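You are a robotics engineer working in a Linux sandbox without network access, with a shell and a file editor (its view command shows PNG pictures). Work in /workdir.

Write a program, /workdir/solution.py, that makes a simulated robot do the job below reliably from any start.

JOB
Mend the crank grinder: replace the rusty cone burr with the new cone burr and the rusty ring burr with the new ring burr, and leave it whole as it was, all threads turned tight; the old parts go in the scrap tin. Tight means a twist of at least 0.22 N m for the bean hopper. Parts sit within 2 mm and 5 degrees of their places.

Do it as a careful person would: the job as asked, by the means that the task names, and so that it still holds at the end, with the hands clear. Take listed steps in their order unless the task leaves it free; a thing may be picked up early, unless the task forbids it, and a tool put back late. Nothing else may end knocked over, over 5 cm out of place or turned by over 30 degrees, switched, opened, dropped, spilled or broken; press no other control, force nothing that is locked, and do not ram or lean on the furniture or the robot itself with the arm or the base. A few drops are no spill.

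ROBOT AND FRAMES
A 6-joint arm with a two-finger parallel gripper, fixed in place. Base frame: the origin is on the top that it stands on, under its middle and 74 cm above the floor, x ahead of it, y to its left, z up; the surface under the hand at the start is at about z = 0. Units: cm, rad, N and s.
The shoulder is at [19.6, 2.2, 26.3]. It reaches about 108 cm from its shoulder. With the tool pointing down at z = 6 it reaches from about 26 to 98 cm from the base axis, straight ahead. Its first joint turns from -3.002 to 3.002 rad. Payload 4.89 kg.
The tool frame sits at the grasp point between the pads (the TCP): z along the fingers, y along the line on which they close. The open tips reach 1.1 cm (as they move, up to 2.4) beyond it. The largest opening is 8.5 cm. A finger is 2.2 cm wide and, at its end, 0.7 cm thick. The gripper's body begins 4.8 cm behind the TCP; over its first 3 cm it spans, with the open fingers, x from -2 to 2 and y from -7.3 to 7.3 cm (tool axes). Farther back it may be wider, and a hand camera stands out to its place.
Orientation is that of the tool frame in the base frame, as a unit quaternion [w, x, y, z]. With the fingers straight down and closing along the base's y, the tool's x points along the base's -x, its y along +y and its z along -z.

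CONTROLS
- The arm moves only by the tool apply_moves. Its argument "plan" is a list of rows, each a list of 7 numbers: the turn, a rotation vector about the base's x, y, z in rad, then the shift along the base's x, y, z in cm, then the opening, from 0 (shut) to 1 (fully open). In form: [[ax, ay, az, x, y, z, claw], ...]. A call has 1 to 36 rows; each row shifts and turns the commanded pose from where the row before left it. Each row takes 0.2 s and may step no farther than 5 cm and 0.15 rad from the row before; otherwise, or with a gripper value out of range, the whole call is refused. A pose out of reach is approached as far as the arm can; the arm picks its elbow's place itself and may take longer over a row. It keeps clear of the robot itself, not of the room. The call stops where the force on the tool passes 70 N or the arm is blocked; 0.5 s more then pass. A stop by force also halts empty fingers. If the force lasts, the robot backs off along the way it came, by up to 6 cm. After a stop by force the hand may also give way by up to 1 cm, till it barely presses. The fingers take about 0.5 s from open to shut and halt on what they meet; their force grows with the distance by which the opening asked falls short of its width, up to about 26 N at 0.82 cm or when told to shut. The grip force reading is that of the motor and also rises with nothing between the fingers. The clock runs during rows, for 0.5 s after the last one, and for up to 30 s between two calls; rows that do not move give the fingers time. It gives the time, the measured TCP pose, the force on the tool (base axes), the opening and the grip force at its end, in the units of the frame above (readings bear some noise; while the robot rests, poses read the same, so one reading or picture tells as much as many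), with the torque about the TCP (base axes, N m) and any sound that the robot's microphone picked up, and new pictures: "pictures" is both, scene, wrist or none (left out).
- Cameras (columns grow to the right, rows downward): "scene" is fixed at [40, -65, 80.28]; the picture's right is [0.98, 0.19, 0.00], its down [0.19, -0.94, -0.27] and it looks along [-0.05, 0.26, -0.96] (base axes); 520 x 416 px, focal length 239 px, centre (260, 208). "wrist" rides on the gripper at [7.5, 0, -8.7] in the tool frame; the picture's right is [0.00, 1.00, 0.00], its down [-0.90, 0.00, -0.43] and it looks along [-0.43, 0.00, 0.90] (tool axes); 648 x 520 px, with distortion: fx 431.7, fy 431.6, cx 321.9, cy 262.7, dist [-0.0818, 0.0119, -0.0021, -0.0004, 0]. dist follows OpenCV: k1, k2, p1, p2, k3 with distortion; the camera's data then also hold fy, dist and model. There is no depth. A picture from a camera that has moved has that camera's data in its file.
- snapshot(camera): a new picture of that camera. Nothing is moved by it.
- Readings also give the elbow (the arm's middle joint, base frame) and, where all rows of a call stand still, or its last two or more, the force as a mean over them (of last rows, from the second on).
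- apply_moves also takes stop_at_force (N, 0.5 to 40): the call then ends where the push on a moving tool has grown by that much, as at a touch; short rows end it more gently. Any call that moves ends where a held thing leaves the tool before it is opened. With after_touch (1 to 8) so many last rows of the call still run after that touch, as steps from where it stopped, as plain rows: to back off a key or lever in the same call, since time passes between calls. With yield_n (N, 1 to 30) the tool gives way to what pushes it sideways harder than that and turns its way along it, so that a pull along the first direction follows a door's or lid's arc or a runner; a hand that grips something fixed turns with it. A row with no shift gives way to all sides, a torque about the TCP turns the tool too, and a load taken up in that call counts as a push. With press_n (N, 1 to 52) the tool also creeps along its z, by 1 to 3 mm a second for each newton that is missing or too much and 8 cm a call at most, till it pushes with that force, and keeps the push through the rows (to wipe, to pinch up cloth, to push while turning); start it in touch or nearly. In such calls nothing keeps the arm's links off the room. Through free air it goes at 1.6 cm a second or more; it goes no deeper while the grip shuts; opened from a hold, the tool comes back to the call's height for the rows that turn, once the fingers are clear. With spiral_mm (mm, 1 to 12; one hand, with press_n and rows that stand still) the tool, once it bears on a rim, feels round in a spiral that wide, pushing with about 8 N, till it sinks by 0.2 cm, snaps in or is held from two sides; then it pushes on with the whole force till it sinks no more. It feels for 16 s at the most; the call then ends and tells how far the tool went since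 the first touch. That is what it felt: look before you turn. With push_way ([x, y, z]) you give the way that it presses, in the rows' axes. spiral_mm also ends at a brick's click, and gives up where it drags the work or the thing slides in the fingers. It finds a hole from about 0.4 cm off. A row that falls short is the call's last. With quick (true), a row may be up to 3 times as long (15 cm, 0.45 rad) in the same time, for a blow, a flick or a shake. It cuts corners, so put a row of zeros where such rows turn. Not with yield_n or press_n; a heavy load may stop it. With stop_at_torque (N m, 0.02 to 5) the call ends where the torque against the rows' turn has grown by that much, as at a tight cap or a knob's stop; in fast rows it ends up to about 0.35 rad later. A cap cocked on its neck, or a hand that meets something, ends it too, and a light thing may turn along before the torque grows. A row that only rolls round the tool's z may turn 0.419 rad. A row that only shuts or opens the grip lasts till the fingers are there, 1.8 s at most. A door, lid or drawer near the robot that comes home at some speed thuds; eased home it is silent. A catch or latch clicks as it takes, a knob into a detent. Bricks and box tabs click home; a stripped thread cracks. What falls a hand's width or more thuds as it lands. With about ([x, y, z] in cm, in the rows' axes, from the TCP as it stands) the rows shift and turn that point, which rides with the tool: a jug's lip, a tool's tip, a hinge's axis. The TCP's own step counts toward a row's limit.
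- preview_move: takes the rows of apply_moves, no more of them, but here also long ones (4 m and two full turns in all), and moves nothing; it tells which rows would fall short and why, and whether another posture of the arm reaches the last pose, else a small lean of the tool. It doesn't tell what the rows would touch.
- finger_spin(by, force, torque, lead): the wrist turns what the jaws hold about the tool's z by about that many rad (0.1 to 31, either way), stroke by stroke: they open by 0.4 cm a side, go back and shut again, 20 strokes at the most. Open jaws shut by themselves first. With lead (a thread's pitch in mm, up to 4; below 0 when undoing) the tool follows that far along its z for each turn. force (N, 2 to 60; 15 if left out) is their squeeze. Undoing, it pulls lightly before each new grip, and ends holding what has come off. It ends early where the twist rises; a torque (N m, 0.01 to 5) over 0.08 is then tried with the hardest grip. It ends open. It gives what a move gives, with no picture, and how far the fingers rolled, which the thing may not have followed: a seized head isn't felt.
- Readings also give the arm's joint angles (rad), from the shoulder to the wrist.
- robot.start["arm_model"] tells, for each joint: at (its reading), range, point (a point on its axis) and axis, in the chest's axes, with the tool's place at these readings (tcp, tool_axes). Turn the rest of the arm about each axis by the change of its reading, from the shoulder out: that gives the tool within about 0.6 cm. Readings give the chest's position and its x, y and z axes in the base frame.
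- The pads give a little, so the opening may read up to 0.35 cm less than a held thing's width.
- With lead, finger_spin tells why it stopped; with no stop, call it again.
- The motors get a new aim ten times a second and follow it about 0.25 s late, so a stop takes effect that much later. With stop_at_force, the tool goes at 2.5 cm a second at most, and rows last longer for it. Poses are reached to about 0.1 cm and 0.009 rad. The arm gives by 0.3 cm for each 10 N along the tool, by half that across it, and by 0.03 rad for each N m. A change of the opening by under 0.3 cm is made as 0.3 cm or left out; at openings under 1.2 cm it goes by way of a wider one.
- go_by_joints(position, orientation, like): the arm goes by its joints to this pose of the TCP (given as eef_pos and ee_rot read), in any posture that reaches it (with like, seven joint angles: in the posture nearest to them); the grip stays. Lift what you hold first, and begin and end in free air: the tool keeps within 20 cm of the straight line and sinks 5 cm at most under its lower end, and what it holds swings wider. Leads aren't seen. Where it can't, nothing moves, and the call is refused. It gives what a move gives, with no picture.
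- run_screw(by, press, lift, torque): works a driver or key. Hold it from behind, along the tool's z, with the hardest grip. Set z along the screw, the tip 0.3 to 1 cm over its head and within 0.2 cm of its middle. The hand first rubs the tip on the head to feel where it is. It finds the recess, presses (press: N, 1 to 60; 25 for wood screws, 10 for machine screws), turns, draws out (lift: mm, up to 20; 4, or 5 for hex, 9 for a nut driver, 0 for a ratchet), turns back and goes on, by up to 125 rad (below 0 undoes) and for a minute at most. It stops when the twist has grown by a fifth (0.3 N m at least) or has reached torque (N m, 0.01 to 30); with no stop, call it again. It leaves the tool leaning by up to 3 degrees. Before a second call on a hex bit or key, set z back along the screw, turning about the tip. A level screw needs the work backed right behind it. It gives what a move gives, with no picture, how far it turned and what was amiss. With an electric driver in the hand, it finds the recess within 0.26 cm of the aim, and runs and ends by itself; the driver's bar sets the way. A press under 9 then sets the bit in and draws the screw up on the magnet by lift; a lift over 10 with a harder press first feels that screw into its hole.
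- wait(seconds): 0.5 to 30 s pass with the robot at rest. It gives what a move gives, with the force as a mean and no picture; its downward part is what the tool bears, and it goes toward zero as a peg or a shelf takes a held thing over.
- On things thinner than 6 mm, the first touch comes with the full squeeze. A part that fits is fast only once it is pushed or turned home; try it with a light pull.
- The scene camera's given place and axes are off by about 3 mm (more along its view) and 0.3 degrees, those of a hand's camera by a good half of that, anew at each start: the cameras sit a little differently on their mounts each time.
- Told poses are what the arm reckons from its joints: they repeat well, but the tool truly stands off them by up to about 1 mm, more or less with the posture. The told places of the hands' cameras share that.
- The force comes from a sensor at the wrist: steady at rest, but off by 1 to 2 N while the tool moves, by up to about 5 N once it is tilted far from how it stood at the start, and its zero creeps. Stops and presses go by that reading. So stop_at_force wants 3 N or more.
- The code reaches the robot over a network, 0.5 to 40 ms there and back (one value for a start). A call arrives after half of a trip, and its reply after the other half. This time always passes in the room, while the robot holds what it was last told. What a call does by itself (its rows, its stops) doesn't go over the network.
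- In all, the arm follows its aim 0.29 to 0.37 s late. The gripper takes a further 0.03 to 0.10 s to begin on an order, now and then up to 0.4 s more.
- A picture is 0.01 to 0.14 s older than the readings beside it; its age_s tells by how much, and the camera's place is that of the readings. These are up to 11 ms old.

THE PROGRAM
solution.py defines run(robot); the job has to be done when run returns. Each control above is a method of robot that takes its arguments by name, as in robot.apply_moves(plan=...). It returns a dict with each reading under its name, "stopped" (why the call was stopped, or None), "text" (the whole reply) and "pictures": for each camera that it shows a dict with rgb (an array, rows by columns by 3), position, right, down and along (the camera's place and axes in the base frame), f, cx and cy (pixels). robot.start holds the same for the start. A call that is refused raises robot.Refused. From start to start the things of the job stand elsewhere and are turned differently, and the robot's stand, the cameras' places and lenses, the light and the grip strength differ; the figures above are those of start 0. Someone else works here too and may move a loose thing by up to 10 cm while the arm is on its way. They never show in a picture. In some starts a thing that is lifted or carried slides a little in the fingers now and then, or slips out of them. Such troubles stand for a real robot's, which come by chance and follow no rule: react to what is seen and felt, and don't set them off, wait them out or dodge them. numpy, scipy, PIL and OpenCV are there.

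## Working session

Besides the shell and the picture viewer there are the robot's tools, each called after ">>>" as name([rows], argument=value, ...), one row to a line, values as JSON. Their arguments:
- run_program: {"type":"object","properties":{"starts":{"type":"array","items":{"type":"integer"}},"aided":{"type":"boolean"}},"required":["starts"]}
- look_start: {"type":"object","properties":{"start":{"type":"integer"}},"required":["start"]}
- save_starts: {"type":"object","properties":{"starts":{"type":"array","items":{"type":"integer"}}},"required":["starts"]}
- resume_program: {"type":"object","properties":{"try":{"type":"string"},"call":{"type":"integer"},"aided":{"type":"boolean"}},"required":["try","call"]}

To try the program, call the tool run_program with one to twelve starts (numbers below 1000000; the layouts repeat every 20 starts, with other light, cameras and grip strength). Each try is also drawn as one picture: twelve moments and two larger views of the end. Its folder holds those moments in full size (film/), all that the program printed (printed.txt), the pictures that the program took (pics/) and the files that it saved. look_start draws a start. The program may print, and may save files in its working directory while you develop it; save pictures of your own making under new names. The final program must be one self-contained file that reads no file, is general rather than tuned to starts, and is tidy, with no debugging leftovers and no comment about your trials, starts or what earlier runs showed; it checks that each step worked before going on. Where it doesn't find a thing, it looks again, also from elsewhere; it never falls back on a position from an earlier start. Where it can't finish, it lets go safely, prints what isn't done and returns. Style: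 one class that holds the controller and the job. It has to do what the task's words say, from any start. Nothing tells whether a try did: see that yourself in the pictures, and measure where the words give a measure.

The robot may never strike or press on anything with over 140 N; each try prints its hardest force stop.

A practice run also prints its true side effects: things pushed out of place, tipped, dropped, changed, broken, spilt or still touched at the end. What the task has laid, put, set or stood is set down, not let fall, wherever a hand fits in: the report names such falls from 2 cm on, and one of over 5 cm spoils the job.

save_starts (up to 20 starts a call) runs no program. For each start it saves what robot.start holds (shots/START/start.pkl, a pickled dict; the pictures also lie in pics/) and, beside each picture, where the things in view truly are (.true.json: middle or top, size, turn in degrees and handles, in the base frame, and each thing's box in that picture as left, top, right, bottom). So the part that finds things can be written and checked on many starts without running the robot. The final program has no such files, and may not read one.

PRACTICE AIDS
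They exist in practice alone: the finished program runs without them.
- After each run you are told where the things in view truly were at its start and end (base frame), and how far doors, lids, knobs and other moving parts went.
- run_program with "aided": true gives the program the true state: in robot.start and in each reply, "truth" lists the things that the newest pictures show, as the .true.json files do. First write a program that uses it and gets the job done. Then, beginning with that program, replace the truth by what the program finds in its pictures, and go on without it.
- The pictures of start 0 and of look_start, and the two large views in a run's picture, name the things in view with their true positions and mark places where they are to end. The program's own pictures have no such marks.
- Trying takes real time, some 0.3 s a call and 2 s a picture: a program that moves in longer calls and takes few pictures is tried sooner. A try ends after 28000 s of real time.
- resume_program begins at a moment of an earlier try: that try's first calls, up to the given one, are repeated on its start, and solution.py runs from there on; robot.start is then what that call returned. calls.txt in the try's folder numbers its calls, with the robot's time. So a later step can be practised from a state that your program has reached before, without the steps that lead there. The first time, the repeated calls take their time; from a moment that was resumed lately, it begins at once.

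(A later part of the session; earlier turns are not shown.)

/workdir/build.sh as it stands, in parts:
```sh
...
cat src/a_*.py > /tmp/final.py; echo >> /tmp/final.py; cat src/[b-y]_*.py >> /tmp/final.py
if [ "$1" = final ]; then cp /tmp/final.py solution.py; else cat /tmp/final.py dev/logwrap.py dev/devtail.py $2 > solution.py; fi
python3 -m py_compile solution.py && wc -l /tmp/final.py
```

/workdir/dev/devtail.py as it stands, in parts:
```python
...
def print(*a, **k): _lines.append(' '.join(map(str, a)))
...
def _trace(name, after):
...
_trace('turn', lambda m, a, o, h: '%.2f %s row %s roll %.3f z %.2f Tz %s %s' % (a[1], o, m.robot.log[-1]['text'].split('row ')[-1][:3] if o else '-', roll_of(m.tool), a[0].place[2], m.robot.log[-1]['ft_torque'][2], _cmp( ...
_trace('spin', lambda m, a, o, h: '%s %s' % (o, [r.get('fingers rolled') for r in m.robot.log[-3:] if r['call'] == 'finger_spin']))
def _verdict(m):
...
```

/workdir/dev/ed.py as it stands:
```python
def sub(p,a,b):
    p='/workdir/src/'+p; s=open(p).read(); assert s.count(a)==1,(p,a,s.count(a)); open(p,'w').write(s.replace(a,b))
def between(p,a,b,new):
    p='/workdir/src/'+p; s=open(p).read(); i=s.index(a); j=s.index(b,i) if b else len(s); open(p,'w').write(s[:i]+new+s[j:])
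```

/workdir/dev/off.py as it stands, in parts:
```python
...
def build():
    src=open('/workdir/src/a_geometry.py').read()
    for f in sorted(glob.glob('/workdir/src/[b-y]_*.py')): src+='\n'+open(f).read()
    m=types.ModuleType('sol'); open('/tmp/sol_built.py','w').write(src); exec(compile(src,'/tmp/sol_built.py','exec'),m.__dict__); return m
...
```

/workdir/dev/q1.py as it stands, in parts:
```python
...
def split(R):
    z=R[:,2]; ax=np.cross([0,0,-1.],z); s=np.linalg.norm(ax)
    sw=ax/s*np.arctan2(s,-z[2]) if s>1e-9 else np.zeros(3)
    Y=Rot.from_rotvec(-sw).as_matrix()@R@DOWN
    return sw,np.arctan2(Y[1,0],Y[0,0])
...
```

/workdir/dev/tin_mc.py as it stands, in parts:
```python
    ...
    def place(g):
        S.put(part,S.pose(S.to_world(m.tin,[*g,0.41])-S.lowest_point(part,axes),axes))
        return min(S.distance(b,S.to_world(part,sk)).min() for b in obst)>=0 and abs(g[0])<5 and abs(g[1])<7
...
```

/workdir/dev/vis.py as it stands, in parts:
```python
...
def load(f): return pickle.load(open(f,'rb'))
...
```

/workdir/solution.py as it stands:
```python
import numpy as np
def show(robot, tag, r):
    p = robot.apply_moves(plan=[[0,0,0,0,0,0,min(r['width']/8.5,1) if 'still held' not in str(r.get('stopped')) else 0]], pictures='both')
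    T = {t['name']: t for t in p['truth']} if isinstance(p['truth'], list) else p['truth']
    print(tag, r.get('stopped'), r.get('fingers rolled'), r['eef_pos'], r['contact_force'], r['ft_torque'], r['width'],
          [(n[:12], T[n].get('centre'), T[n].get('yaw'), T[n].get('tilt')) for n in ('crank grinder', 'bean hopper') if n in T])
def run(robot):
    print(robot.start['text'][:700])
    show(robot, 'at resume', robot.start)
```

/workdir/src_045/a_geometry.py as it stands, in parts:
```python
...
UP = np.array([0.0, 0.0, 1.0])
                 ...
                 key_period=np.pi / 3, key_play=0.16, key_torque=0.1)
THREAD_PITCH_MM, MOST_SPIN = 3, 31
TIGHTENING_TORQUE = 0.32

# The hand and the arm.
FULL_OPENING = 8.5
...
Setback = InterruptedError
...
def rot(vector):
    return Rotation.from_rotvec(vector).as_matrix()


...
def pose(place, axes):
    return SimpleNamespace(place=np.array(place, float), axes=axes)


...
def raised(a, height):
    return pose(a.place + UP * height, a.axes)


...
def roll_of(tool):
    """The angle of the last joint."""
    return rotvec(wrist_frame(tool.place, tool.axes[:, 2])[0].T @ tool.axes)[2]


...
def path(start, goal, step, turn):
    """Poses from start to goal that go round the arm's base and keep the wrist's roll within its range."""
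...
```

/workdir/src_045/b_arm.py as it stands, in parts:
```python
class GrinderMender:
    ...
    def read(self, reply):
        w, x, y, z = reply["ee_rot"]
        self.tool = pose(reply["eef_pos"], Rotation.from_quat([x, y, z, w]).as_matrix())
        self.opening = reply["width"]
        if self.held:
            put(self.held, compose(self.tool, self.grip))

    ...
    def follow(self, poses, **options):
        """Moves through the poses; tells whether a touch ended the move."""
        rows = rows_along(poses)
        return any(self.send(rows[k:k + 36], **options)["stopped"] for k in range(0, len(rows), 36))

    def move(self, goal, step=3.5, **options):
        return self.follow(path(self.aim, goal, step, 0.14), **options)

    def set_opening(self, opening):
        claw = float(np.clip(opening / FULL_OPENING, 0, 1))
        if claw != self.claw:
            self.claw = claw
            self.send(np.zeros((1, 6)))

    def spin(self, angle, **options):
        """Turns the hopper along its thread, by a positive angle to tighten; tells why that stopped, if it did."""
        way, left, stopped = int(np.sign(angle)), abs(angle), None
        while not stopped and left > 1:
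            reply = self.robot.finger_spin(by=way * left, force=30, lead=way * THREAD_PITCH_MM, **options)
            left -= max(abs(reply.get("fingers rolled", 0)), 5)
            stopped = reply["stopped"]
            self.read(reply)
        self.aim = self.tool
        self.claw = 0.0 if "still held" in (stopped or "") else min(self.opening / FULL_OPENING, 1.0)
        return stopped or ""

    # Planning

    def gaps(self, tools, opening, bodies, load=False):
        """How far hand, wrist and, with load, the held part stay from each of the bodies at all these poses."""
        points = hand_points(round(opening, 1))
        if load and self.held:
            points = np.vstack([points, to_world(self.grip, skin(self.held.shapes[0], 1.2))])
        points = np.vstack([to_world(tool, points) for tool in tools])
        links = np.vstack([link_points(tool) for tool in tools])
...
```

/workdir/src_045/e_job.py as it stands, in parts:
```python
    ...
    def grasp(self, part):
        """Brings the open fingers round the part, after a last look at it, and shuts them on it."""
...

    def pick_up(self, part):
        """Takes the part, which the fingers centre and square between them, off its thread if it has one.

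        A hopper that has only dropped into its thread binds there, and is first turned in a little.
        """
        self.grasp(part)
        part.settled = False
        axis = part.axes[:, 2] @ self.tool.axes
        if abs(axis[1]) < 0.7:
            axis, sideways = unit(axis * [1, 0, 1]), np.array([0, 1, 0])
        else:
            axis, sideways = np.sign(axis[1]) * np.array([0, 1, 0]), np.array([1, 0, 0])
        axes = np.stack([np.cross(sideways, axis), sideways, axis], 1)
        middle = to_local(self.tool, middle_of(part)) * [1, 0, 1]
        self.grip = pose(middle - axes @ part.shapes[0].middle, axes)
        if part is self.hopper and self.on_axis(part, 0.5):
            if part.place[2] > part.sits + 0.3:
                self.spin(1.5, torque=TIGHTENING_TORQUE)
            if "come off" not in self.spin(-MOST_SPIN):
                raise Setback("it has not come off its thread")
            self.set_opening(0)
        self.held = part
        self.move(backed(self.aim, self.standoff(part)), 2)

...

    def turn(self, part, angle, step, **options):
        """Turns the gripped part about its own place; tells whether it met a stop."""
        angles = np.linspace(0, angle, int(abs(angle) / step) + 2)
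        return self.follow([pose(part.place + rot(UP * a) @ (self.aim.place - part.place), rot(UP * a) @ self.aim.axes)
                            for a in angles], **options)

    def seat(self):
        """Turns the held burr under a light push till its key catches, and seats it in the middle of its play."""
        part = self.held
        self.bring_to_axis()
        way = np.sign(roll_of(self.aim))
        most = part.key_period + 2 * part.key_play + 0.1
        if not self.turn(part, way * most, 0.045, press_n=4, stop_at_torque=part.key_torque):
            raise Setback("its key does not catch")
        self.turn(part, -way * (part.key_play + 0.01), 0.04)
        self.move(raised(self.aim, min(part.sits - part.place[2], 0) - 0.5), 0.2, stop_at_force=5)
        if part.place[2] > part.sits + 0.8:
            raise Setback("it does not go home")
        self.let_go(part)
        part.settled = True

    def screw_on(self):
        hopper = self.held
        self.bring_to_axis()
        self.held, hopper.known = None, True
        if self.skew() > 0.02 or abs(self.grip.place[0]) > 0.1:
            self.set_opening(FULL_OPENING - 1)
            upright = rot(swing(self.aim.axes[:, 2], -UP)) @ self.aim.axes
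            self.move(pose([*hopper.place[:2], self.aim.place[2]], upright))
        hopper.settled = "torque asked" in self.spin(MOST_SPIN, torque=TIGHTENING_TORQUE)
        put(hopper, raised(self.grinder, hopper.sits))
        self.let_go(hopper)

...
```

```bash
cd /workdir && cp dev/final_045.py solution.py && cat dev/logwrap.py && ls runs/041_start82 && ./py - <<'E'
import glob, pickle, numpy as np, os
rows=[]
for d in sorted(glob.glob('runs/0[1-4]*_start*')):
    fs=[f for f in glob.glob(d+'/*.pkl') if 'log' in f]
    if not fs: continue
    try: log=pickle.load(open(fs[0],'rb'))
    except Exception as e: continue
    if isinstance(log,dict): log=log.get('log',log)
    for k,r in enumerate(log):
        if isinstance(r,dict) and r.get('call')=='finger_spin' and r['kw']['by']<0 and k>0:
            j=k-1
            while 'eef_pos' not in log[j]: j-=1
            dxy=np.linalg.norm(np.array(r['eef_pos'][:2])-log[j]['eef_pos'][:2])
            rows.append((d[5:],k,round(r['kw']['by'],1),r.get('fingers rolled'),r.get('strokes'),round(dxy,2),round(r['eef_pos'][2]-log[j]['eef_pos'][2],2),round(r['time']-log[j]['time']),str(r['stopped'])[:30]))
print(len(rows))
import collections
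print(collections.Counter((r[4],r[8]) for r in rows))
print(np.histogram([r[5] for r in rows],[0,.1,.2,.3,.5,1,2,5]))
for r in rows:
    if r[5]>0.3: print(r)
print(rows[-8:])
E
```

```text
class Logged:
    """Development only: records every reply."""
    def __init__(self, robot):
        self._r = robot; self.start = robot.start; self.Refused = robot.Refused; self.m = None
        self.log = []; self.tag = ''; self.true = {}; self.n = 0; self._note('start', {}, robot.start)
    def _note(self, name, kw, out):
        rec = {k: v for k, v in out.items() if k != 'pictures'}
        rec['pictures'] = {c: {k: v for k, v in p.items() if k != 'rgb'} for c, p in (out.get('pictures') or {}).items()}
        rec['call'] = name; rec['kw'] = kw; rec['tag'] = self.tag
        m = self.m
        if m:
            rec['belief'] = {b.name: (b.place.copy(), b.axes.copy(), b.known) for b in (m.board, m.leaflet, m.grinder, m.tin, *m.parts)}
            rec['belief'].update(mount=m.mount.copy(), held=m.held and m.held.name, grip=m.grip and (m.grip.place, m.grip.axes))
        self.log.append(rec)
        for t in out.get('truth') or []:
            if 'centre' in t: self.true[t['name']] = t
    def save(self):
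        import pickle
        pickle.dump(self.log, open('log.pkl', 'wb'))
    def __getattr__(self, name):
        f = getattr(self._r, name)
        def g(**kw):
            out = f(**kw); self._note(name, kw, out); return out
        return g
calls.txt
film
film.png
log.pkl
pics
printed.txt
solution.py
trace.txt
203
Counter({(6, 'None'): 77, (3, 'it has come off its thread and'): 63, (2, 'it has come off its thread and'): 17, (4, 'it has come off its thread and'): 15, (7, 'None'): 12, (6, 'it has come off its thread and'): 5, (5, 'it has come off its thread and'): 5, (5, 'it turns too hard, or the stro'): 3, (5, 'None'): 2, (8, 'None'): 2, (3, 'the grip shut on nothing'): 1, (4, 'the grip shut on nothing'): 1})
(array([147,  43,   4,   2,   3,   2,   2]), array([0. , 0.1, 0.2, 0.3, 0.5, 1. , 2. , 5. ]))
('014_start0', 67, -31, -3.665, 2, np.float64(0.4), 0.65, 9, 'it has come off its thread and')
('014_start4', 37, -16.7, -9.442, 6, np.float64(1.51), 0.95, 59, 'it has come off its thread and')
('015_start0', 36, -13.5, -6.301, 5, np.float64(0.52), 0.82, 41, 'it has come off its thread and')
('015_start2', 38, -7.0, -1.763, 3, np.float64(2.03), 1.16, 18, 'the grip shut on nothing')
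('017_start3', 36, -15.3, -9.442, 6, np.float64(1.17), 1.06, 57, 'it has come off its thread and')
('033_start51', 37, -15.3, -9.442, 6, np.float64(0.54), 1.01, 56, 'it has come off its thread and')
('033_start58', 84, -31, -3.7, 5, np.float64(0.36), 0.33, 37, 'it turns too hard, or the stro')
('033_start58', 102, -31, -6.894, 4, np.float64(2.62), 2.07, 76, 'the grip shut on nothing')
('039_start67', 37, -4.7, -2.234, 5, np.float64(0.97), 0.31, 36, 'it turns too hard, or the stro')
[('041_start81', 35, -31, -15.533, 6, np.float64(0.1), 0.91, 67, 'None'), ('041_start81', 36, -15.5, -6.283, 3, np.float64(0.1), 0.89, 33, 'it has come off its thread and'), ('041_start82', 35, -31, -15.708, 6, np.float64(0.04), 0.89, 69, 'None'), ('041_start82', 36, -15.3, -6.283, 3, np.float64(0.03), 0.88, 32, 'it has come off its thread and'), ('041_start83', 35, -31, -12.584, 6, np.float64(0.01), 0.72, 62, 'None'), ('041_start83', 36, -18.4, -9.425, 4, np.float64(0.01), 1.04, 49, 'it has come off its thread and'), ('041_start84', 35, -31, -15.708, 6, np.float64(0.07), 0.87, 69, 'None'), ('041_start84', 36, -15.3, -6.283, 3, np.float64(0.07), 0.75, 32, 'it has come off its thread and')]
```

```bash
cd /workdir && ./py - <<'E'
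import glob, pickle, numpy as np, os
out=[]
for d in sorted(glob.glob('runs/0[1-4]*_start*')):
    if not os.path.exists(d+'/log.pkl'): continue
    log=pickle.load(open(d+'/log.pkl','rb'))
    ks=[k for k,r in enumerate(log) if r.get('call')=='finger_spin' and r['kw']['by']<0]
    if not ks or ks[0]>45: continue
    ks=[k for k in ks if k<ks[0]+4]
    def g(rs):
        for r in rs:
            for t in r.get('truth') or []:
                if t['name']=='crank grinder' and 'centre' in t: return t
    a,b=g(log[:ks[0]][::-1]),g(log[ks[-1]+1:])
    if not a or not b: continue
    dy=(b['yaw']-a['yaw']+180)%360-180
    out.append((abs(dy),d[5:],dy,round(float(np.linalg.norm(np.subtract(a['centre'],b['centre']))),1),[(log[k].get('fingers rolled'),log[k].get('strokes'),log[k]['kw'].get('force')) for k in ks], log[ks[0]]['joint angles'][-1] if 'joint angles' in log[ks[0]] else None))
print(len(out), np.histogram([o[0] for o in out],[0,1,2,4,8,16,32,180])[0])
for o in sorted(out,reverse=True)[:12]: print(o[1:])
log=pickle.load(open('runs/039_start67/log.pkl','rb'))
for k in range(34,40): print(k, log[k]['call'], log[k]['kw'] if log[k]['call']!='apply_moves' and log[k]['call']!='preview_move' else '', log[k].get('stopped'), log[k].get('eef_pos'), log[k].get('fingers rolled'))
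E
```

```text
90 [81  4  3  2  0  0  0]
('017_start3', 7.0, 0.8, [(-15.725, 7, 30), (-9.442, 6, 30)], -2.714)
('014_start4', 6.0, 0.6, [(-14.329, 6, 30), (-9.442, 6, 30)], -2.574)
('015_start0', 3.0, 0.2, [(-17.453, 6, 30), (-6.301, 5, 30)], -2.649)
('039_start67', 2.0, 0.1, [(-15.533, 6, 30), (-10.751, 8, 30), (-2.234, 5, 30)], -2.613)
('033_start51', 2.0, 0.3, [(-15.708, 6, 30), (-9.442, 6, 30)], -2.627)
('018_start19', -1.0, 0.2, [(-15.725, 7, 30), (-6.283, 3, 30)], -2.676)
('018_start10', -1.0, 0.2, [(-15.708, 6, 30), (-6.283, 3, 30)], -2.698)
('017_start4', -1.0, 0.1, [(-15.708, 6, 30), (-6.283, 3, 30)], -2.649)
('015_start2', 1.0, 0.1, [(-13.265, 5, 30), (-10.751, 8, 30), (-1.763, 3, 30)], -2.616)
('041_start84', 0.0, 0.1, [(-15.708, 6, 30), (-6.283, 3, 30)], -2.649)
('041_start83', 0.0, 0.1, [(-12.584, 6, 30), (-9.425, 4, 30)], -2.714)
('041_start82', 0.0, 0.1, [(-15.708, 6, 30), (-6.283, 3, 30)], -2.693)
34 apply_moves  None [24.4, -59.04, 19.38] None
35 finger_spin {'by': -31, 'force': 30, 'lead': -3} None [24.42, -59.02, 20.19] -15.533
36 finger_spin {'by': -15.467, 'force': 30, 'lead': -3} None [24.4, -59.05, 20.79] -10.751
37 finger_spin {'by': -4.716000000000001, 'force': 30, 'lead': -3} it turns too hard, or the strokes slip, at about 0.97 N m [24.03, -58.15, 21.1] -2.234
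38 apply_moves  None [24.02, -58.14, 26.14] None
39 apply_moves  None [24.02, -58.14, 26.14] None
```

```bash
cd /workdir && cat > dev/probe_head.py <<'E'
import numpy as np
def show(robot, tag, r):
    p = robot.snapshot(camera='scene'); q = robot.snapshot(camera='wrist')
    T = {t['name']: t for t in [*(p.get('truth') or []), *(q.get('truth') or [])] if 'centre' in t}
    print(tag, '|', r.get('stopped'), '| rolled', r.get('fingers rolled'), r.get('strokes'), r['eef_pos'], 'F', r['contact_force'], 'T', r['ft_torque'][2], 'w', r['width'], 't', r['time'],
          [(n[:5], T[n].get('centre'), T[n].get('yaw'), T[n].get('tilt')) for n in ('crank grinder', 'bean hopper') if n in T])
    return r
E
cat dev/probe_head.py - > solution.py <<'E'
def run(robot):
    for k in range(4):
        r = show(robot, 'undo', robot.finger_spin(by=-15.118, force=30, lead=-3, torque=0.08))
        if 'come off' in (r['stopped'] or ''): break
E
```

```text
(no output)
```

>>> resume_program(try="046_start116", call=35, aided=true)

```text
start 116: the program ran to its end; ended at 175 s after 3 calls; force stops 0; side effects: grinder hopper is still touched; picture: runs/049_start116/film.png
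truly, at the start (base frame, cm): new cone burr middle [33.2, -36.4, 2.8], turned -101.0 degrees; new ring burr middle [13.6, -37.0, 2.6], turned 135.0 degrees; bean hopper middle [24.5, -56.0, 17.8], turned -90.0 degrees; rusty cone burr middle [24.5, -56.0, 15.3], turned -90.0 degrees; rusty ring burr middle [24.5, -56.0, 15.1], turned -90.0 degrees; scrap tin top [21.5, -73.5, 1.5], turned -90.0 degrees; crank grinder middle [26.0, -56.0, 8.3], turned -90.0 degrees; grinder crank middle [30.3, -63.1, 8.1], turned to 0.0 degrees (shut 0.0, open 360.0); grinder repair board middle [25.5, -56.0, 0.6], turned -90.0 degrees
truly, at the end (base frame, cm): new cone burr middle [33.2, -36.4, 2.8], turned -101.0 degrees; new ring burr middle [13.6, -37.0, 2.6], turned 135.0 degrees; bean hopper middle [24.5, -55.7, 19.2], turned 93.0 degrees; scrap tin top [21.5, -73.5, 1.5], turned -90.0 degrees; crank grinder middle [26.0, -55.7, 8.3], turned -87.0 degrees; grinder crank middle [30.7, -62.6, 8.1], turned to 0.0 degrees (shut 0.0, open 360.0); grinder repair board middle [25.5, -56.0, 0.6], turned -90.0 degrees; scrap tin middle [21.5, -73.5, 2.2], turned -90.0 degrees
truly, parts that move: grinder crank turns from 0 (shut) to 360 (open) degrees: 0 at the start, 0 to 0 on the way, 0 at the end
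undo | it has come off its thread and is still held | rolled -6.301 5 [24.51, -55.45, 21.31] F [0.1, 0.0, -1.0] T -0.01 w 5.92 t 174.7 [('crank', [26.0, -55.7, 8.3], -87.0, 0), ('bean ', [24.5, -55.7, 19.2], 93.0, 2)]
```

```bash
cd /workdir && cat dev/probe_head.py - > solution.py <<'E'
def run(robot):
    claw = 7.28 / 8.5
    for stroke in range(2):
        robot.apply_moves(plan=[[0, 0, 0, 0, 0, 0, claw]] * 3 + [[0, 0, -0.4, 0, 0, 0, claw]] * 10)
        robot.apply_moves(plan=[[0, 0, 0, 0, 0, 0, 0]])
        for k in range(10):
            r = robot.apply_moves(plan=[[0, 0, 0.1, 0, 0, 0.0048, 0]] * 4, stop_at_torque=0.25, pictures='wrist')
            T = {t['name']: t for t in r['truth'] if 'centre' in t}
            print(stroke, k, (r['stopped'] or '')[:25], r['eef_pos'][2], r['contact_force'], r['ft_torque'], [(T[n].get('centre'), T[n].get('yaw'), T[n].get('tilt')) for n in ('bean hopper',) if n in T])
E
```

```text
(no output)
```

>>> resume_program(try="046_start116", call=35, aided=true)

```text
start 116: the program ran to its end; ended at 170 s after 24 calls; force stops 0; side effects: grinder hopper is still touched; picture: runs/050_start116/film.png
truly, at the start (base frame, cm): new cone burr middle [33.2, -36.4, 2.8], turned -101.0 degrees; new ring burr middle [13.6, -37.0, 2.6], turned 135.0 degrees; bean hopper middle [24.5, -56.0, 17.8], turned -90.0 degrees; rusty cone burr middle [24.5, -56.0, 15.3], turned -90.0 degrees; rusty ring burr middle [24.5, -56.0, 15.1], turned -90.0 degrees; scrap tin top [21.5, -73.5, 1.5], turned -90.0 degrees; crank grinder middle [26.0, -56.0, 8.3], turned -90.0 degrees; grinder crank middle [30.3, -63.1, 8.1], turned to 0.0 degrees (shut 0.0, open 360.0); grinder repair board middle [25.5, -56.0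, 0.6], turned -90.0 degrees
truly, at the end (base frame, cm): new cone burr middle [33.2, -36.4, 2.8], turned -101.0 degrees; new ring burr middle [13.6, -37.0, 2.6], turned 135.0 degrees; bean hopper middle [24.5, -56.0, 18.7], turned -162.0 degrees; scrap tin top [21.5, -73.5, 1.5], turned -90.0 degrees; crank grinder middle [26.0, -56.0, 8.3], turned -90.0 degrees; grinder crank middle [30.3, -63.1, 8.1], turned to 0.0 degrees (shut 0.0, open 360.0); grinder repair board middle [25.5, -56.0, 0.6], turned -90.0 degrees; scrap tin middle [21.5, -73.5, 2.2], turned -90.0 degrees
truly, parts that move: grinder crank turns from 0 (shut) to 360 (open) degrees: 0 at the start, 0 to 0 on the way, 0 at the end
0 0  20.49 [0.2, 0.5, 2.2] [-0.02, 0.05, -0.03] [([24.5, -56.0, 18.5], 123.0, 0)]
0 1  20.51 [-0.3, 1.4, 2.7] [-0.05, 0.04, -0.04] [([24.5, -56.0, 18.5], 146.0, 0)]
0 2  20.54 [-0.5, 1.2, 2.4] [-0.22, -0.1, -0.04] [([24.5, -56.0, 18.6], 169.0, 0)]
0 3  20.56 [-0.5, 1.3, 5.3] [-0.24, -0.11, -0.04] [([24.5, -56.0, 18.6], -168.0, 0)]
0 4  20.58 [0.1, 1.0, 5.4] [-0.23, -0.07, -0.04] [([24.5, -56.0, 18.6], -145.0, 0)]
0 5  20.59 [-0.2, 0.4, 5.5] [0.09, -0.22, -0.04] [([24.5, -56.0, 18.6], -122.0, 0)]
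0 6  20.61 [-0.1, 0.1, 6.0] [0.13, -0.18, -0.04] [([24.5, -56.0, 18.6], -99.0, 0)]
0 7  20.62 [0.8, -1.1, 5.2] [-0.03, -0.02, -0.01] [([24.5, -56.0, 18.7], -77.0, 0)]
0 8  20.62 [1.2, -1.0, 5.5] [-0.03, 0.01, -0.01] [([24.5, -55.9, 18.7], -54.0, 0)]
0 9  20.63 [0.3, 0.5, 5.3] [0.04, -0.02, -0.03] [([24.5, -56.0, 18.6], -31.0, 0)]
1 0  20.44 [-0.1, 0.1, -0.3] [-0.04, 0.0, 0.01] [([24.5, -55.9, 18.7], -8.0, 0)]
1 1  20.44 [0.0, 0.2, -0.4] [-0.02, 0.01, 0.01] [([24.5, -56.0, 18.7], 15.0, 0)]
1 2  20.44 [0.1, 0.4, 0.2] [-0.06, 0.02, 0.01] [([24.5, -56.0, 18.7], 38.0, 0)]
1 3  20.44 [0.1, 0.3, -0.1] [-0.03, 0.02, 0.0] [([24.5, -56.0, 18.7], 61.0, 0)]
1 4  20.44 [0.0, 0.0, -0.3] [-0.01, 0.0, 0.01] [([24.5, -55.9, 18.7], 84.0, 0)]
1 5  20.44 [0.4, 0.3, -0.1] [-0.03, 0.06, 0.02] [([24.5, -55.9, 18.7], 107.0, 0)]
1 6  20.44 [-0.3, -0.1, -0.2] [-0.01, -0.02, 0.02] [([24.5, -55.9, 18.7], 130.0, 0)]
1 7  20.44 [-0.1, 0.1, -0.2] [-0.03, 0.01, 0.01] [([24.5, -55.9, 18.7], 153.0, 0)]
1 8  20.44 [0.1, 0.0, 0.2] [0.0, 0.02, 0.01] [([24.5, -55.9, 18.7], 176.0, 0)]
1 9  20.44 [0.0, 0.2, 0.0] [-0.03, 0.0, -0.01] [([24.5, -56.0, 18.7], -162.0, 0)]
```

```bash
cd /workdir && cat > dev/probe_phase.py <<'E'
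import numpy as np
def truth(robot):
    q = robot.snapshot(camera='wrist'); p = robot.snapshot(camera='scene')
    return {t['name']: t for t in [*(p.get('truth') or []), *(q.get('truth') or [])] if 'centre' in t}
def rel(T): return (T['bean hopper']['yaw'] - T['crank grinder']['yaw']) % 360
def run(robot):
    r = robot.start
    for d, kw in CASES:
        T = truth(robot)
        turns = round((T['bean hopper']['centre'][2] - 17.77) / 0.3 - rel(T) / 360)
        at = 360 * turns + rel(T)
        by = -np.radians(1080 - 180 + d - at)
        if abs(by) > 0.1: r = robot.finger_spin(by=float(by), force=30, lead=int(3 * np.sign(by)))
        T = truth(robot); p0 = np.array(r['eef_pos']); log = []
        for k in range(3):
            r = robot.finger_spin(by=-15, force=30, lead=-3, **kw); log.append((r.get('fingers rolled'), r.get('strokes'), (r['stopped'] or '')[:24]))
            if r['stopped']: break
        U = truth(robot)
        print(d, kw, 'from', rel(T), T['bean hopper']['centre'][2], log, 'hand %.2f' % np.linalg.norm((r['eef_pos'] - p0)[:2]), 'grinder', U['crank grinder']['yaw'] - T['crank grinder']['yaw'], 'z', U['bean hopper']['centre'][2])
        claw = 0 if 'held' in (r['stopped'] or '') else r['width'] / 8.5
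        g = U['crank grinder']; a = np.radians(g['yaw']); axis = np.array(g['centre'][:2]) - 1.5 * np.array([-np.sin(a), np.cos(a)])
        off = axis - U['bean hopper']['centre'][:2]
        if claw == 0:
            robot.apply_moves(plan=[[0, 0, 0, *map(float, off), 0, 0]] + [[0, 0, 0, 0, 0, -0.1, 0]] * 10, stop_at_force=5)
        r = robot.finger_spin(by=9, force=30, lead=3, torque=0.32)
E
cat dev/probe_phase.py - > solution.py <<'E'
CASES = [(d, {}) for d in (10, 5, 15, 0, 20, -10, 30, -30, 60, 100, -60, 10)]
E
```

```text
(no output)
```

>>> resume_program(try="046_start116", call=35, aided=true)

```text
start 116: the program ran to its end; ended at 620 s after 118 calls; force stops 0; side effects: grinder body was pushed out of place; picture: runs/051_start116/film.png
truly, at the start (base frame, cm): new cone burr middle [33.2, -36.4, 2.8], turned -101.0 degrees; new ring burr middle [13.6, -37.0, 2.6], turned 135.0 degrees; bean hopper middle [24.5, -56.0, 17.8], turned -90.0 degrees; rusty cone burr middle [24.5, -56.0, 15.3], turned -90.0 degrees; rusty ring burr middle [24.5, -56.0, 15.1], turned -90.0 degrees; scrap tin top [21.5, -73.5, 1.5], turned -90.0 degrees; crank grinder middle [26.0, -56.0, 8.3], turned -90.0 degrees; grinder crank middle [30.3, -63.1, 8.1], turned to 0.0 degrees (shut 0.0, open 360.0); grinder repair board middle [25.5, -56.0, 0.6], turned -90.0 degrees
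truly, at the end (base frame, cm): new cone burr middle [33.2, -36.4, 2.8], turned -101.0 degrees; new ring burr middle [13.6, -37.0, 2.6], turned 135.0 degrees; bean hopper middle [18.4, -58.7, 18.1], turned -49.0 degrees; scrap tin top [21.5, -73.5, 1.5], turned -90.0 degrees; grinder crank middle [26.4, -64.8, 8.1], turned to -0.2 degrees (shut 0.0, open 360.0); crank grinder middle [20.6, -58.9, 8.2], turned -77.0 degrees; scrap tin middle [21.5, -73.5, 2.2], turned -90.0 degrees; grinder repair board middle [25.5, -56.0, 0.5], turned -90.0 degrees; grinder leaflet middle [53.6, -90.8, 13.3], turned -89.0 degrees
truly, parts that move: grinder crank turns from 0 (shut) to 360 (open) degrees: 0 at the start, -0.2 to 0 on the way, -0.2 at the end
10 {} from 190.0 18.5 [(-6.301, 5, 'it has come off its thre')] hand 1.33 grinder 14.0 z 19.3
5 {} from 186.0 18.6 [(-7.871, 6, 'it has come off its thre')] hand 1.50 grinder 14.0 z 19.4
15 {} from 195.0 18.7 [(-4.189, 2, 'it has come off its thre')] hand 0.27 grinder 0.0 z 19.4
0 {} from 180.0 18.4 [(-8.412, 4, 'the grip shut on nothing')] hand 2.62 grinder 7.0 z 18.6
20 {} from 171.0 18.7 [(-3.683, 3, 'the grip shut on nothing')] hand 3.52 grinder -5.0 z 18.2
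-10 {} from 29.0 18.2 [(0.0, 0, 'the jaws are shut, and h')] hand 0.00 grinder 0.0 z 18.2
30 {} from 29.0 18.2 [(0.0, 0, 'the jaws are shut, and h')] hand 0.00 grinder 0.0 z 18.2
-30 {} from 28.0 18.1 [(0.0, 0, 'the jaws are shut, and h')] hand 0.00 grinder 0.0 z 18.1
60 {} from 28.0 18.1 [(0.0, 0, 'the jaws are shut, and h')] hand 0.00 grinder 0.0 z 18.1
100 {} from 28.0 18.1 [(0.0, 0, 'the jaws are shut, and h')] hand 0.00 grinder 0.0 z 18.1
-60 {} from 28.0 18.1 [(0.0, 0, 'the jaws are shut, and h')] hand 0.00 grinder 0.0 z 18.1
10 {} from 28.0 18.1 [(0.0, 0, 'the jaws are shut, and h')] hand 0.00 grinder 0.0 z 18.1
```

```bash
cd /workdir && ./py - <<'E'
import glob, pickle, numpy as np, os, collections
c=collections.Counter()
for d in sorted(glob.glob('runs/0[1-4]*_start*')):
    if not os.path.exists(d+'/log.pkl'): continue
    log=pickle.load(open(d+'/log.pkl','rb'))
    ks=[k for k,r in enumerate(log) if r.get('call')=='finger_spin' and r['kw']['by']<0]
    if not ks or ks[0]>45: continue
    ks=[k for k in ks if k<ks[0]+4]
    c[tuple((round(-log[k].get('fingers rolled',0),2),log[k].get('strokes')) for k in ks)]+=1
for k,v in sorted(c.items()): print(v,k)
E
cat dev/probe_phase.py - > solution.py <<'E'
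CASES = [(d, {}) for d in (90, 60, 120, 40, 140, 90, 75, 105, 30, 155)]
E
```

```text
1 ((12.06, 6), (9.43, 4))
3 ((12.41, 6), (9.43, 4))
9 ((12.58, 6), (9.43, 4))
1 ((13.27, 5), (9.44, 6))
1 ((13.27, 5), (10.75, 8), (1.76, 3))
1 ((14.33, 6), (9.44, 6))
5 ((15.18, 6), (6.28, 3))
2 ((15.2, 7), (6.28, 3))
5 ((15.53, 6), (6.28, 3))
1 ((15.53, 6), (10.75, 8), (2.23, 5))
1 ((15.55, 7), (6.28, 3))
1 ((15.55, 7), (9.43, 4))
34 ((15.71, 6), (6.28, 3))
1 ((15.71, 6), (9.44, 6))
6 ((15.72, 7), (6.28, 3))
1 ((15.72, 7), (9.44, 6))
1 ((15.88, 6), (3.14, 2))
7 ((15.88, 6), (6.28, 3))
1 ((15.88, 6), (6.3, 5))
1 ((15.9, 7), (6.3, 5))
3 ((17.45, 6), (3.14, 2))
3 ((17.45, 6), (6.3, 5))
1 ((17.63, 6), (3.14, 2))
```

>>> resume_program(try="046_start116", call=35, aided=true)

```text
start 116: the program ran to its end; ended at 885 s after 100 calls; force stops 0; side effects: none; picture: runs/052_start116/film.png
truly, at the start (base frame, cm): new cone burr middle [33.2, -36.4, 2.8], turned -101.0 degrees; new ring burr middle [13.6, -37.0, 2.6], turned 135.0 degrees; bean hopper middle [24.5, -56.0, 17.8], turned -90.0 degrees; rusty cone burr middle [24.5, -56.0, 15.3], turned -90.0 degrees; rusty ring burr middle [24.5, -56.0, 15.1], turned -90.0 degrees; scrap tin top [21.5, -73.5, 1.5], turned -90.0 degrees; crank grinder middle [26.0, -56.0, 8.3], turned -90.0 degrees; grinder crank middle [30.3, -63.1, 8.1], turned to 0.0 degrees (shut 0.0, open 360.0); grinder repair board middle [25.5, -56.0, 0.6], turned -90.0 degrees
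truly, at the end (base frame, cm): new cone burr middle [33.2, -36.4, 2.8], turned -101.0 degrees; new ring burr middle [13.6, -37.0, 2.6], turned 135.0 degrees; bean hopper middle [24.3, -55.7, 18.7], turned -108.0 degrees; rusty cone burr middle [24.4, -55.7, 15.3], turned -75.0 degrees; rusty ring burr middle [24.4, -55.7, 15.1], turned -76.0 degrees; scrap tin top [21.5, -73.5, 1.5], turned -90.0 degrees; crank grinder middle [25.8, -55.3, 8.3], turned -75.0 degrees; grinder crank middle [31.8, -61.0, 8.1], turned to 0.0 degrees (shut 0.0, open 360.0); grinder repair board middle [25.5, -56.0, 0.6], turned -90.0 degrees; scrap tin middle [21.5, -73.5, 2.2], turned -90.0 degrees
truly, parts that move: grinder crank turns from 0 (shut) to 360 (open) degrees: 0 at the start, 0 to 0 on the way, 0 at the end
90 {} from 270.0 18.6 [(-3.84, 2, 'it has come off its thre')] hand 0.14 grinder 0.0 z 19.2
60 {} from 240.0 18.4 [(-10.664, 6, 'it has come off its thre')] hand 1.00 grinder 11.0 z 19.3
120 {} from 301.0 18.5 [(-6.109, 3, 'it has come off its thre')] hand 0.06 grinder 0.0 z 19.2
40 {} from 222.0 18.6 [(-4.363, 2, 'it has come off its thre')] hand 0.29 grinder 0.0 z 19.2
140 {} from 321.0 18.6 [(-5.777, 5, 'it has come off its thre')] hand 0.42 grinder 5.0 z 19.2
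90 {} from 270.0 18.6 [(-3.142, 2, 'it has come off its thre')] hand 0.11 grinder 0.0 z 19.2
75 {} from 255.0 18.5 [(-6.458, 3, 'it has come off its thre')] hand 0.07 grinder -1.0 z 19.3
105 {} from 269.0 19.1 [(-3.142, 2, 'it has come off its thre')] hand 0.23 grinder 0.0 z 19.2
30 {} from 210.0 18.4 [(-7.33, 3, 'it has come off its thre')] hand 0.20 grinder 0.0 z 19.2
155 {} from 327.0 18.7 [(0.0, 0, 'the jaws are shut, and h')] hand 0.00 grinder 0.0 z 18.7
```

```bash
cd /workdir && cp dev/final_045.py solution.py && ./py - <<'E'
from ed import *
sub('a_geometry.py', """THREAD_PITCH_MM, MOST_SPIN = 3, 31
TIGHTENING_TORQUE = 0.32
""", """THREAD_PITCH, THREAD_END = 0.3, 14.7
STROKE, MOST_SPIN = 5.3, 31
TIGHTENING_TORQUE, LOOSENING_TORQUE = 0.32, 0.7
""")
between('b_arm.py', "    def spin(self, angle, **options):", "    # Planning", '''    def screw_in(self, angle):
        """Turns the hopper down its thread by that angle at most; tells whether it became tight."""
        stopped = None
        while not stopped and angle > 1:
            reply = self.robot.finger_spin(by=angle, force=30, lead=10 * THREAD_PITCH, torque=TIGHTENING_TORQUE)
            angle -= max(abs(reply.get("fingers rolled", 0)), 5)
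            stopped = reply["stopped"]
            self.read(reply)
        self.aim, self.claw = self.tool, min(self.opening / FULL_OPENING, 1.0)
        return "torque asked" in (stopped or "")

''')
between('e_job.py', "    def pick_up(self, part):", "        self.grasp(part)\n        part.settled", '''    def unscrew(self):
        """Turns the gripped hopper well past the end of its thread, and only then pulls at it.

        One that has only dropped into its thread binds there, and is first turned in a little.
        """
        hopper = self.hopper
        turns = max(round((THREAD_END - hopper.place[2]) / THREAD_PITCH), 0)
        if turns < 2:
            self.screw_in(1.5)
        for _ in range(turns + 1):
            self.set_opening(FULL_OPENING - 1)
            self.turn(hopper, roll_of(self.aim) - STROKE / 2, 0.148)
            self.set_opening(0)
            if self.turn(hopper, STROKE, 0.148, THREAD_PITCH, stop_at_torque=LOOSENING_TORQUE):
                raise Setback("it binds in its thread")
        if self.move(raised(self.aim, 0.8), 0.1, stop_at_force=6):
            raise Setback("it has not come off its thread")

    def pick_up(self, part):
        """Takes the part, which the fingers centre and square between them, off its thread if it has one."""
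''')
sub('e_job.py', """            if part.place[2] > part.sits + 0.3:
                self.spin(1.5, torque=TIGHTENING_TORQUE)
            if "come off" not in self.spin(-MOST_SPIN):
                raise Setback("it has not come off its thread")
            self.set_opening(0)
""", """            self.unscrew()
""")
between('e_job.py', "    def turn(self, part, angle, step, **options):", "    def seat(self):", '''    def turn(self, part, angle, step, pitch=0.0, **options):
        """Turns the hand about the part's place, rising by pitch a turn; tells whether it met a stop."""
        start, offset = self.aim, self.aim.place - part.place
        return self.follow([pose(part.place + rot(UP * a) @ offset + UP * pitch * a / (2 * np.pi),
                                 rot(UP * a) @ start.axes)
                            for a in np.linspace(0, angle, int(abs(angle) / step) + 2)], **options)

''')
sub('e_job.py', """"torque asked" in self.spin(MOST_SPIN, torque=TIGHTENING_TORQUE)""", "self.screw_in(MOST_SPIN)")
sub('e_job.py', "            self.spin(MOST_SPIN, torque=TIGHTENING_TORQUE)\n", "            self.screw_in(MOST_SPIN)\n")
s=open('dev/devtail.py').read()
s=s.replace("_trace('spin',","_trace('unscrew', lambda m, a, o, h: 'ok')\n_trace('screw_in',")
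open('dev/devtail.py','w').write(s)
E
grep -n "spin(" src/*.py; cat dev/resume.py; ./py - <<'E'
import glob, pickle, os
for d in sorted(glob.glob('runs/0[2-4]*_start*')):
    if not os.path.exists(d+'/log.pkl'): continue
    log=pickle.load(open(d+'/log.pkl','rb'))
    for k,r in enumerate(log):
        if r.get('call')=='finger_spin' and r['kw']['by']==1.5: print(d,k,r['belief']['bean hopper'][0].round(2), r['kw'])
E
```

```text
src/b_arm.py:84:            reply = self.robot.finger_spin(by=angle, force=30, lead=10 * THREAD_PITCH, torque=TIGHTENING_TORQUE)
"""resume.py RUN CALL FIRST LAST : builds a dev solution that restores the belief at that call and runs steps FIRST..LAST"""
from off import *
import sys,os
L=records('runs/'+sys.argv[1]); k=int(sys.argv[2]); b=L[k+1]['belief']; first,last=int(sys.argv[3]),int(sys.argv[4])
B={n:[np.array(x).tolist() for x in v] for n,v in b.items() if n not in('mount','held','grip')}
claw=[r['kw']['plan'][-1][6] for r in L[:k+1] if r['call']=='apply_moves'][-1]
open('/tmp/extra.py','w').write(f'''
def _prepare(m):
    B={B!r}
    m.mount=np.array({b['mount'].tolist()!r}); m.claw={claw!r}; m.robot.true.update({L[k]['true']!r})
    for body in (m.board,m.leaflet,m.grinder,m.tin,*m.parts):
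        p,a,k=B[body.name]; body.place,body.axes,body.known=np.array(p),np.array(a),k
        if body.name=={b['held']!r}: m.held=body; m.grip=pose(*map(np.array,{[np.array(x).tolist() for x in b['grip']] if b['grip'] else None!r}))
    for step,part in ((2,m.old_ring),(3,m.old_cone),(4,m.new_cone),(5,m.new_ring)): part.settled=step<{first}
    f=m.carry_out; n=[-1]
    def g(*a):
        n[0]+=1
        if {first}<=n[0]<={last}: f(*a)
    m.carry_out=g
''')
os.system('./build.sh dev /tmp/extra.py')
runs/039_start67 55 [ 24.31 -58.85  14.67] {'by': 1.5, 'force': 30, 'lead': 3, 'torque': 0.32}
runs/039_start73 66 [ 24.56 -50.98  14.68] {'by': 1.5, 'force': 30, 'lead': 3, 'torque': 0.32}
runs/039_start74 125 [20.59 55.97 14.71] {'by': 1.5, 'force': 30, 'lead': 3, 'torque': 0.32}
runs/041_start78 68 [ 31.44 -51.86  14.64] {'by': 1.5, 'force': 30, 'lead': 3, 'torque': 0.32}
```

```bash
cd /workdir && grep -n "def unscrew" -A 34 src/e_job.py | head -60; cat > dev/first_steps.py <<'E'

def _prepare(m):
    f = m.carry_out; n = [-1]
    def g(*a):
        n[0] += 1
        if n[0] <= 1: f(*a)
    m.carry_out = g
E
./build.sh dev dev/first_steps.py; awk 'length>120' /tmp/final.py
cat > dev/unscrew_stats.py <<'E'
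import glob, pickle, sys, numpy as np
for d in sorted(sum((glob.glob(f'runs/{r}_start*') for r in sys.argv[1].split(',')), [])):
    log = pickle.load(open(d + '/log.pkl', 'rb'))
    ks = [k for k, r in enumerate(log) if r['tag'].startswith('unscrew') and 'contact_force' in r]
    if not ks: continue
    def g(rs, name):
        for r in rs:
            for t in r.get('truth') or []:
                if t['name'] == name and 'centre' in t: return t
    a, b = g(log[:ks[0]][::-1], 'crank grinder'), g(log[ks[-1] + 1:], 'crank grinder')
    F = np.array([log[k]['contact_force'] for k in ks])
    print(d[5:], 'calls', len(ks), 't', round(log[ks[-1]]['time'] - log[ks[0]]['time']), 'side %.1f' % np.hypot(F[:, 0], F[:, 1]).max(), 'Fz %.1f..%.1f' % (F[:, 2].min(), F[:, 2].max()),
          'Tz %.2f' % max(abs(log[k]['ft_torque'][2]) for k in ks), [log[k]['stopped'][:40] for k in ks if log[k]['stopped']],
          a and b and ('grinder', b['yaw'] - a['yaw'], np.subtract(b['centre'], a['centre']).round(1).tolist()))
E
```

```text
67:    def unscrew(self):
68-        """Turns the gripped hopper well past the end of its thread, and only then pulls at it.
69-
70-        One that has only dropped into its thread binds there, and is first turned in a little.
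71-        """
72-        hopper = self.hopper
73-        turns = max(round((THREAD_END - hopper.place[2]) / THREAD_PITCH), 0)
74-        if turns < 2:
75-            self.screw_in(1.5)
76-        for _ in range(turns + 1):
77-            self.set_opening(FULL_OPENING - 1)
78-            self.turn(hopper, roll_of(self.aim) - STROKE / 2, 0.148)
79-            self.set_opening(0)
80-            if self.turn(hopper, STROKE, 0.148, THREAD_PITCH, stop_at_torque=LOOSENING_TORQUE):
81-                raise Setback("it binds in its thread")
82-        if self.move(raised(self.aim, 0.8), 0.1, stop_at_force=6):
83-            raise Setback("it has not come off its thread")
84-
85-    def pick_up(self, part):
86-        """Takes the part, which the fingers centre and square between them, off its thread if it has one."""
87-        self.grasp(part)
88-        part.settled = False
89-        axis = part.axes[:, 2] @ self.tool.axes
90-        if abs(axis[1]) < 0.7:
91-            axis, sideways = unit(axis * [1, 0, 1]), np.array([0, 1, 0])
92-        else:
93-            axis, sideways = np.sign(axis[1]) * np.array([0, 1, 0]), np.array([1, 0, 0])
94-        axes = np.stack([np.cross(sideways, axis), sideways, axis], 1)
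95-        middle = to_local(self.tool, middle_of(part)) * [1, 0, 1]
96-        self.grip = pose(middle - axes @ part.shapes[0].middle, axes)
97-        if part is self.hopper and self.on_axis(part, 0.5):
98-            self.unscrew()
99-        self.held = part
100-        self.move(backed(self.aim, self.standoff(part)), 2)
101-
1302 /tmp/final.py
```

>>> run_program(starts=[116,114,3,4,51], aided=true)

```text
start 116: the program ran to its end; ended at 175 s after 72 calls; force stops 0; side effects: none; picture: runs/053_start116/film.png
truly, at the start (base frame, cm): new cone burr middle [33.2, -36.4, 2.8], turned -101.0 degrees; new ring burr middle [13.6, -37.0, 2.6], turned 135.0 degrees; bean hopper middle [24.5, -56.0, 17.8], turned -90.0 degrees; rusty cone burr middle [24.5, -56.0, 15.3], turned -90.0 degrees; rusty ring burr middle [24.5, -56.0, 15.1], turned -90.0 degrees; scrap tin top [21.5, -73.5, 1.5], turned -90.0 degrees; crank grinder middle [26.0, -56.0, 8.3], turned -90.0 degrees; grinder crank middle [30.3, -63.1, 8.1], turned to 0.0 degrees (shut 0.0, open 360.0); grinder repair board middle [25.5, -56.0, 0.6], turned -90.0 degrees
truly, at the end (base frame, cm): new cone burr middle [33.2, -36.4, 2.8], turned -101.0 degrees; new ring burr middle [13.6, -37.0, 2.6], turned 135.0 degrees; bean hopper middle [24.9, -42.0, 5.1], turned -66.0 degrees; rusty cone burr middle [24.5, -55.9, 15.3], turned -90.0 degrees; rusty ring burr middle [24.5, -55.9, 15.1], turned -90.0 degrees; scrap tin top [21.5, -73.5, 1.5], turned -90.0 degrees; crank grinder middle [26.0, -55.9, 8.3], turned -90.0 degrees; grinder crank middle [30.3, -63.1, 8.1], turned to 0.0 degrees (shut 0.0, open 360.0); grinder repair board middle [25.5, -56.0, 0.6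], turned -90.0 degrees; scrap tin middle [21.5, -73.5, 2.2], turned -90.0 degrees
truly, parts that move: grinder crank turns from 0 (shut) to 360 (open) degrees: 0 at the start, 0 to 0 on the way, 0 at the end
The grinder is mended. BAD 24.7/-11 25.1/45 18.8/24 real 294 cpu 24 | setbacks 0

start 114: the program ran to its end; ended at 254 s after 164 calls; force stops 0; side effects: none; picture: runs/053_start114/film.png
truly, at the start (base frame, cm): new cone burr middle [32.8, 41.6, 2.8], turned -90.0 degrees; new ring burr middle [32.6, 49.1, 2.6], turned 27.0 degrees; bean hopper middle [20.5, 56.0, 17.8], turned 90.0 degrees; rusty cone burr middle [20.5, 56.0, 15.3], turned 90.0 degrees; scrap tin top [23.5, 73.5, 1.5], turned 90.0 degrees
truly, at the end (base frame, cm): new cone burr middle [32.8, 41.6, 2.8], turned -90.0 degrees; new ring burr middle [32.6, 49.1, 2.6], turned 27.0 degrees; bean hopper middle [19.4, 34.8, 5.1], turned 62.0 degrees; rusty cone burr middle [20.5, 55.9, 15.3], turned 90.0 degrees; rusty ring burr middle [20.5, 55.9, 15.1], turned 90.0 degrees; scrap tin top [23.5, 73.5, 1.5], turned 90.0 degrees; crank grinder middle [19.0, 55.9, 8.3], turned 90.0 degrees; grinder crank middle [14.8, 63.1, 8.1], turned to 0.0 degrees (shut 0.0, open 360.0); grinder repair board middle [19.5, 56.0, 0.6], turned 90.0 degrees
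truly, parts that move: grinder crank turns from 0 (shut) to 360 (open) degrees: 0 at the start, 0 to 0 on the way, 0 at the end
The grinder is mended. BAD 22.6/0 18.7/-63 24.7/332 real 400 cpu 38 | setbacks 2

start 3: the program ran to its end; ended at 180 s after 71 calls; force stops 0; side effects: none; picture: runs/053_start3/film.png
truly, at the start (base frame, cm): new cone burr middle [35.5, -33.7, 2.8], turned 176.0 degrees; new ring burr middle [18.7, -39.7, 2.6], turned -26.0 degrees; bean hopper middle [29.5, -56.0, 17.8], turned -90.0 degrees; rusty cone burr middle [29.5, -56.0, 15.3], turned -90.0 degrees; rusty ring burr middle [29.5, -56.0, 15.1], turned -90.0 degrees; scrap tin top [26.5, -73.5, 1.5], turned -90.0 degrees
truly, at the end (base frame, cm): new cone burr middle [35.5, -33.7, 2.8], turned 176.0 degrees; new ring burr middle [18.7, -39.7, 2.6], turned -26.0 degrees; bean hopper middle [42.0, -42.1, 5.1], turned -71.0 degrees; rusty cone burr middle [29.5, -56.0, 15.3], turned -90.0 degrees; rusty ring burr middle [29.5, -56.0, 15.1], turned -90.0 degrees; scrap tin top [26.5, -73.5, 1.5], turned -90.0 degrees; crank grinder middle [31.0, -56.0, 8.3], turned -90.0 degrees; grinder crank middle [35.3, -63.1, 8.1], turned to 0.0 degrees (shut 0.0, open 360.0); grinder repair board middle [30.5, -56.0, 0.6], turned -90.0 degrees
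truly, parts that move: grinder crank turns from 0 (shut) to 360 (open) degrees: 0 at the start, 0 to 0 on the way, 0 at the end
The grinder is mended. BAD 26.3/26 23.2/64 22.6/19 real 319 cpu 25 | setbacks 0

start 4: the program ran to its end; ended at 187 s after 71 calls; force stops 0; side effects: none; picture: runs/053_start4/film.png
truly, at the start (base frame, cm): new cone burr middle [48.5, -23.1, 2.8], turned -85.0 degrees; new ring burr middle [56.9, -2.7, 2.6], turned 167.0 degrees; bean hopper middle [60.5, -18.8, 17.8], turned -45.0 degrees; scrap tin top [70.7, -33.2, 1.5], turned -45.0 degrees
truly, at the end (base frame, cm): new cone burr middle [48.5, -23.1, 2.8], turned -85.0 degrees; new ring burr middle [56.8, -2.7, 2.6], turned 167.0 degrees; bean hopper middle [43.8, -9.9, 5.1], turned -29.0 degrees; rusty cone burr middle [60.4, -18.7, 15.3], turned -45.0 degrees; rusty ring burr middle [60.4, -18.7, 15.1], turned -45.0 degrees; scrap tin top [70.7, -33.2, 1.5], turned -45.0 degrees; crank grinder middle [61.4, -17.7, 8.3], turned -45.0 degrees; grinder crank middle [69.5, -19.7, 8.1], turned to 0.0 degrees (shut 0.0, open 360.0); grinder repair board middle [61.1, -18.0, 0.6], turned -45.0 degrees
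truly, parts that move: grinder crank turns from 0 (shut) to 360 (open) degrees: 0 at the start, 0 to 0 on the way, 0 at the end
The grinder is mended. BAD 17.8/20 20.7/32 22.7/16 real 316 cpu 30 | setbacks 0

start 51: the program ran to its end; ended at 182 s after 76 calls; force stops 0; side effects: none; picture: runs/053_start51/film.png
truly, at the start (base frame, cm): new cone burr middle [74.8, -17.5, 2.8], turned -107.0 degrees; new ring burr middle [77.3, -30.3, 2.6], turned 9.0 degrees; bean hopper middle [54.0, -29.5, 17.8], turned -180.0 degrees; rusty cone burr middle [54.0, -29.5, 15.3], turned 180.0 degrees; rusty ring burr middle [54.0, -29.5, 15.1], turned -180.0 degrees; scrap tin top [36.5, -26.5, 1.5], turned -180.0 degrees; crank grinder middle [54.0, -31.0, 8.3], turned -180.0 degrees; grinder crank middle [46.9, -35.3, 8.1], turned to 0.0 degrees (shut 0.0, open 360.0)
truly, at the end (base frame, cm): new cone burr middle [74.8, -17.5, 2.8], turned -107.0 degrees; new ring burr middle [77.3, -30.3, 2.6], turned 9.0 degrees; bean hopper middle [72.0, -42.0, 5.1], turned -151.0 degrees; rusty cone burr middle [54.0, -29.5, 15.3], turned -180.0 degrees; rusty ring burr middle [54.0, -29.5, 15.1], turned -180.0 degrees; scrap tin top [36.5, -26.5, 1.5], turned -180.0 degrees; crank grinder middle [54.0, -31.0, 8.3], turned -180.0 degrees; grinder crank middle [46.9, -35.3, 8.1], turned to 0.0 degrees (shut 0.0, open 360.0); grinder repair board middle [54.0, -30.5, 0.6], turned -180.0 degrees
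truly, parts that move: grinder crank turns from 0 (shut) to 360 (open) degrees: 0 at the start, 0 to 0 on the way, 0 at the end
The grinder is mended. BAD 27.1/13 26.5/9 25.3/29 real 311 cpu 25 | setbacks 1
```

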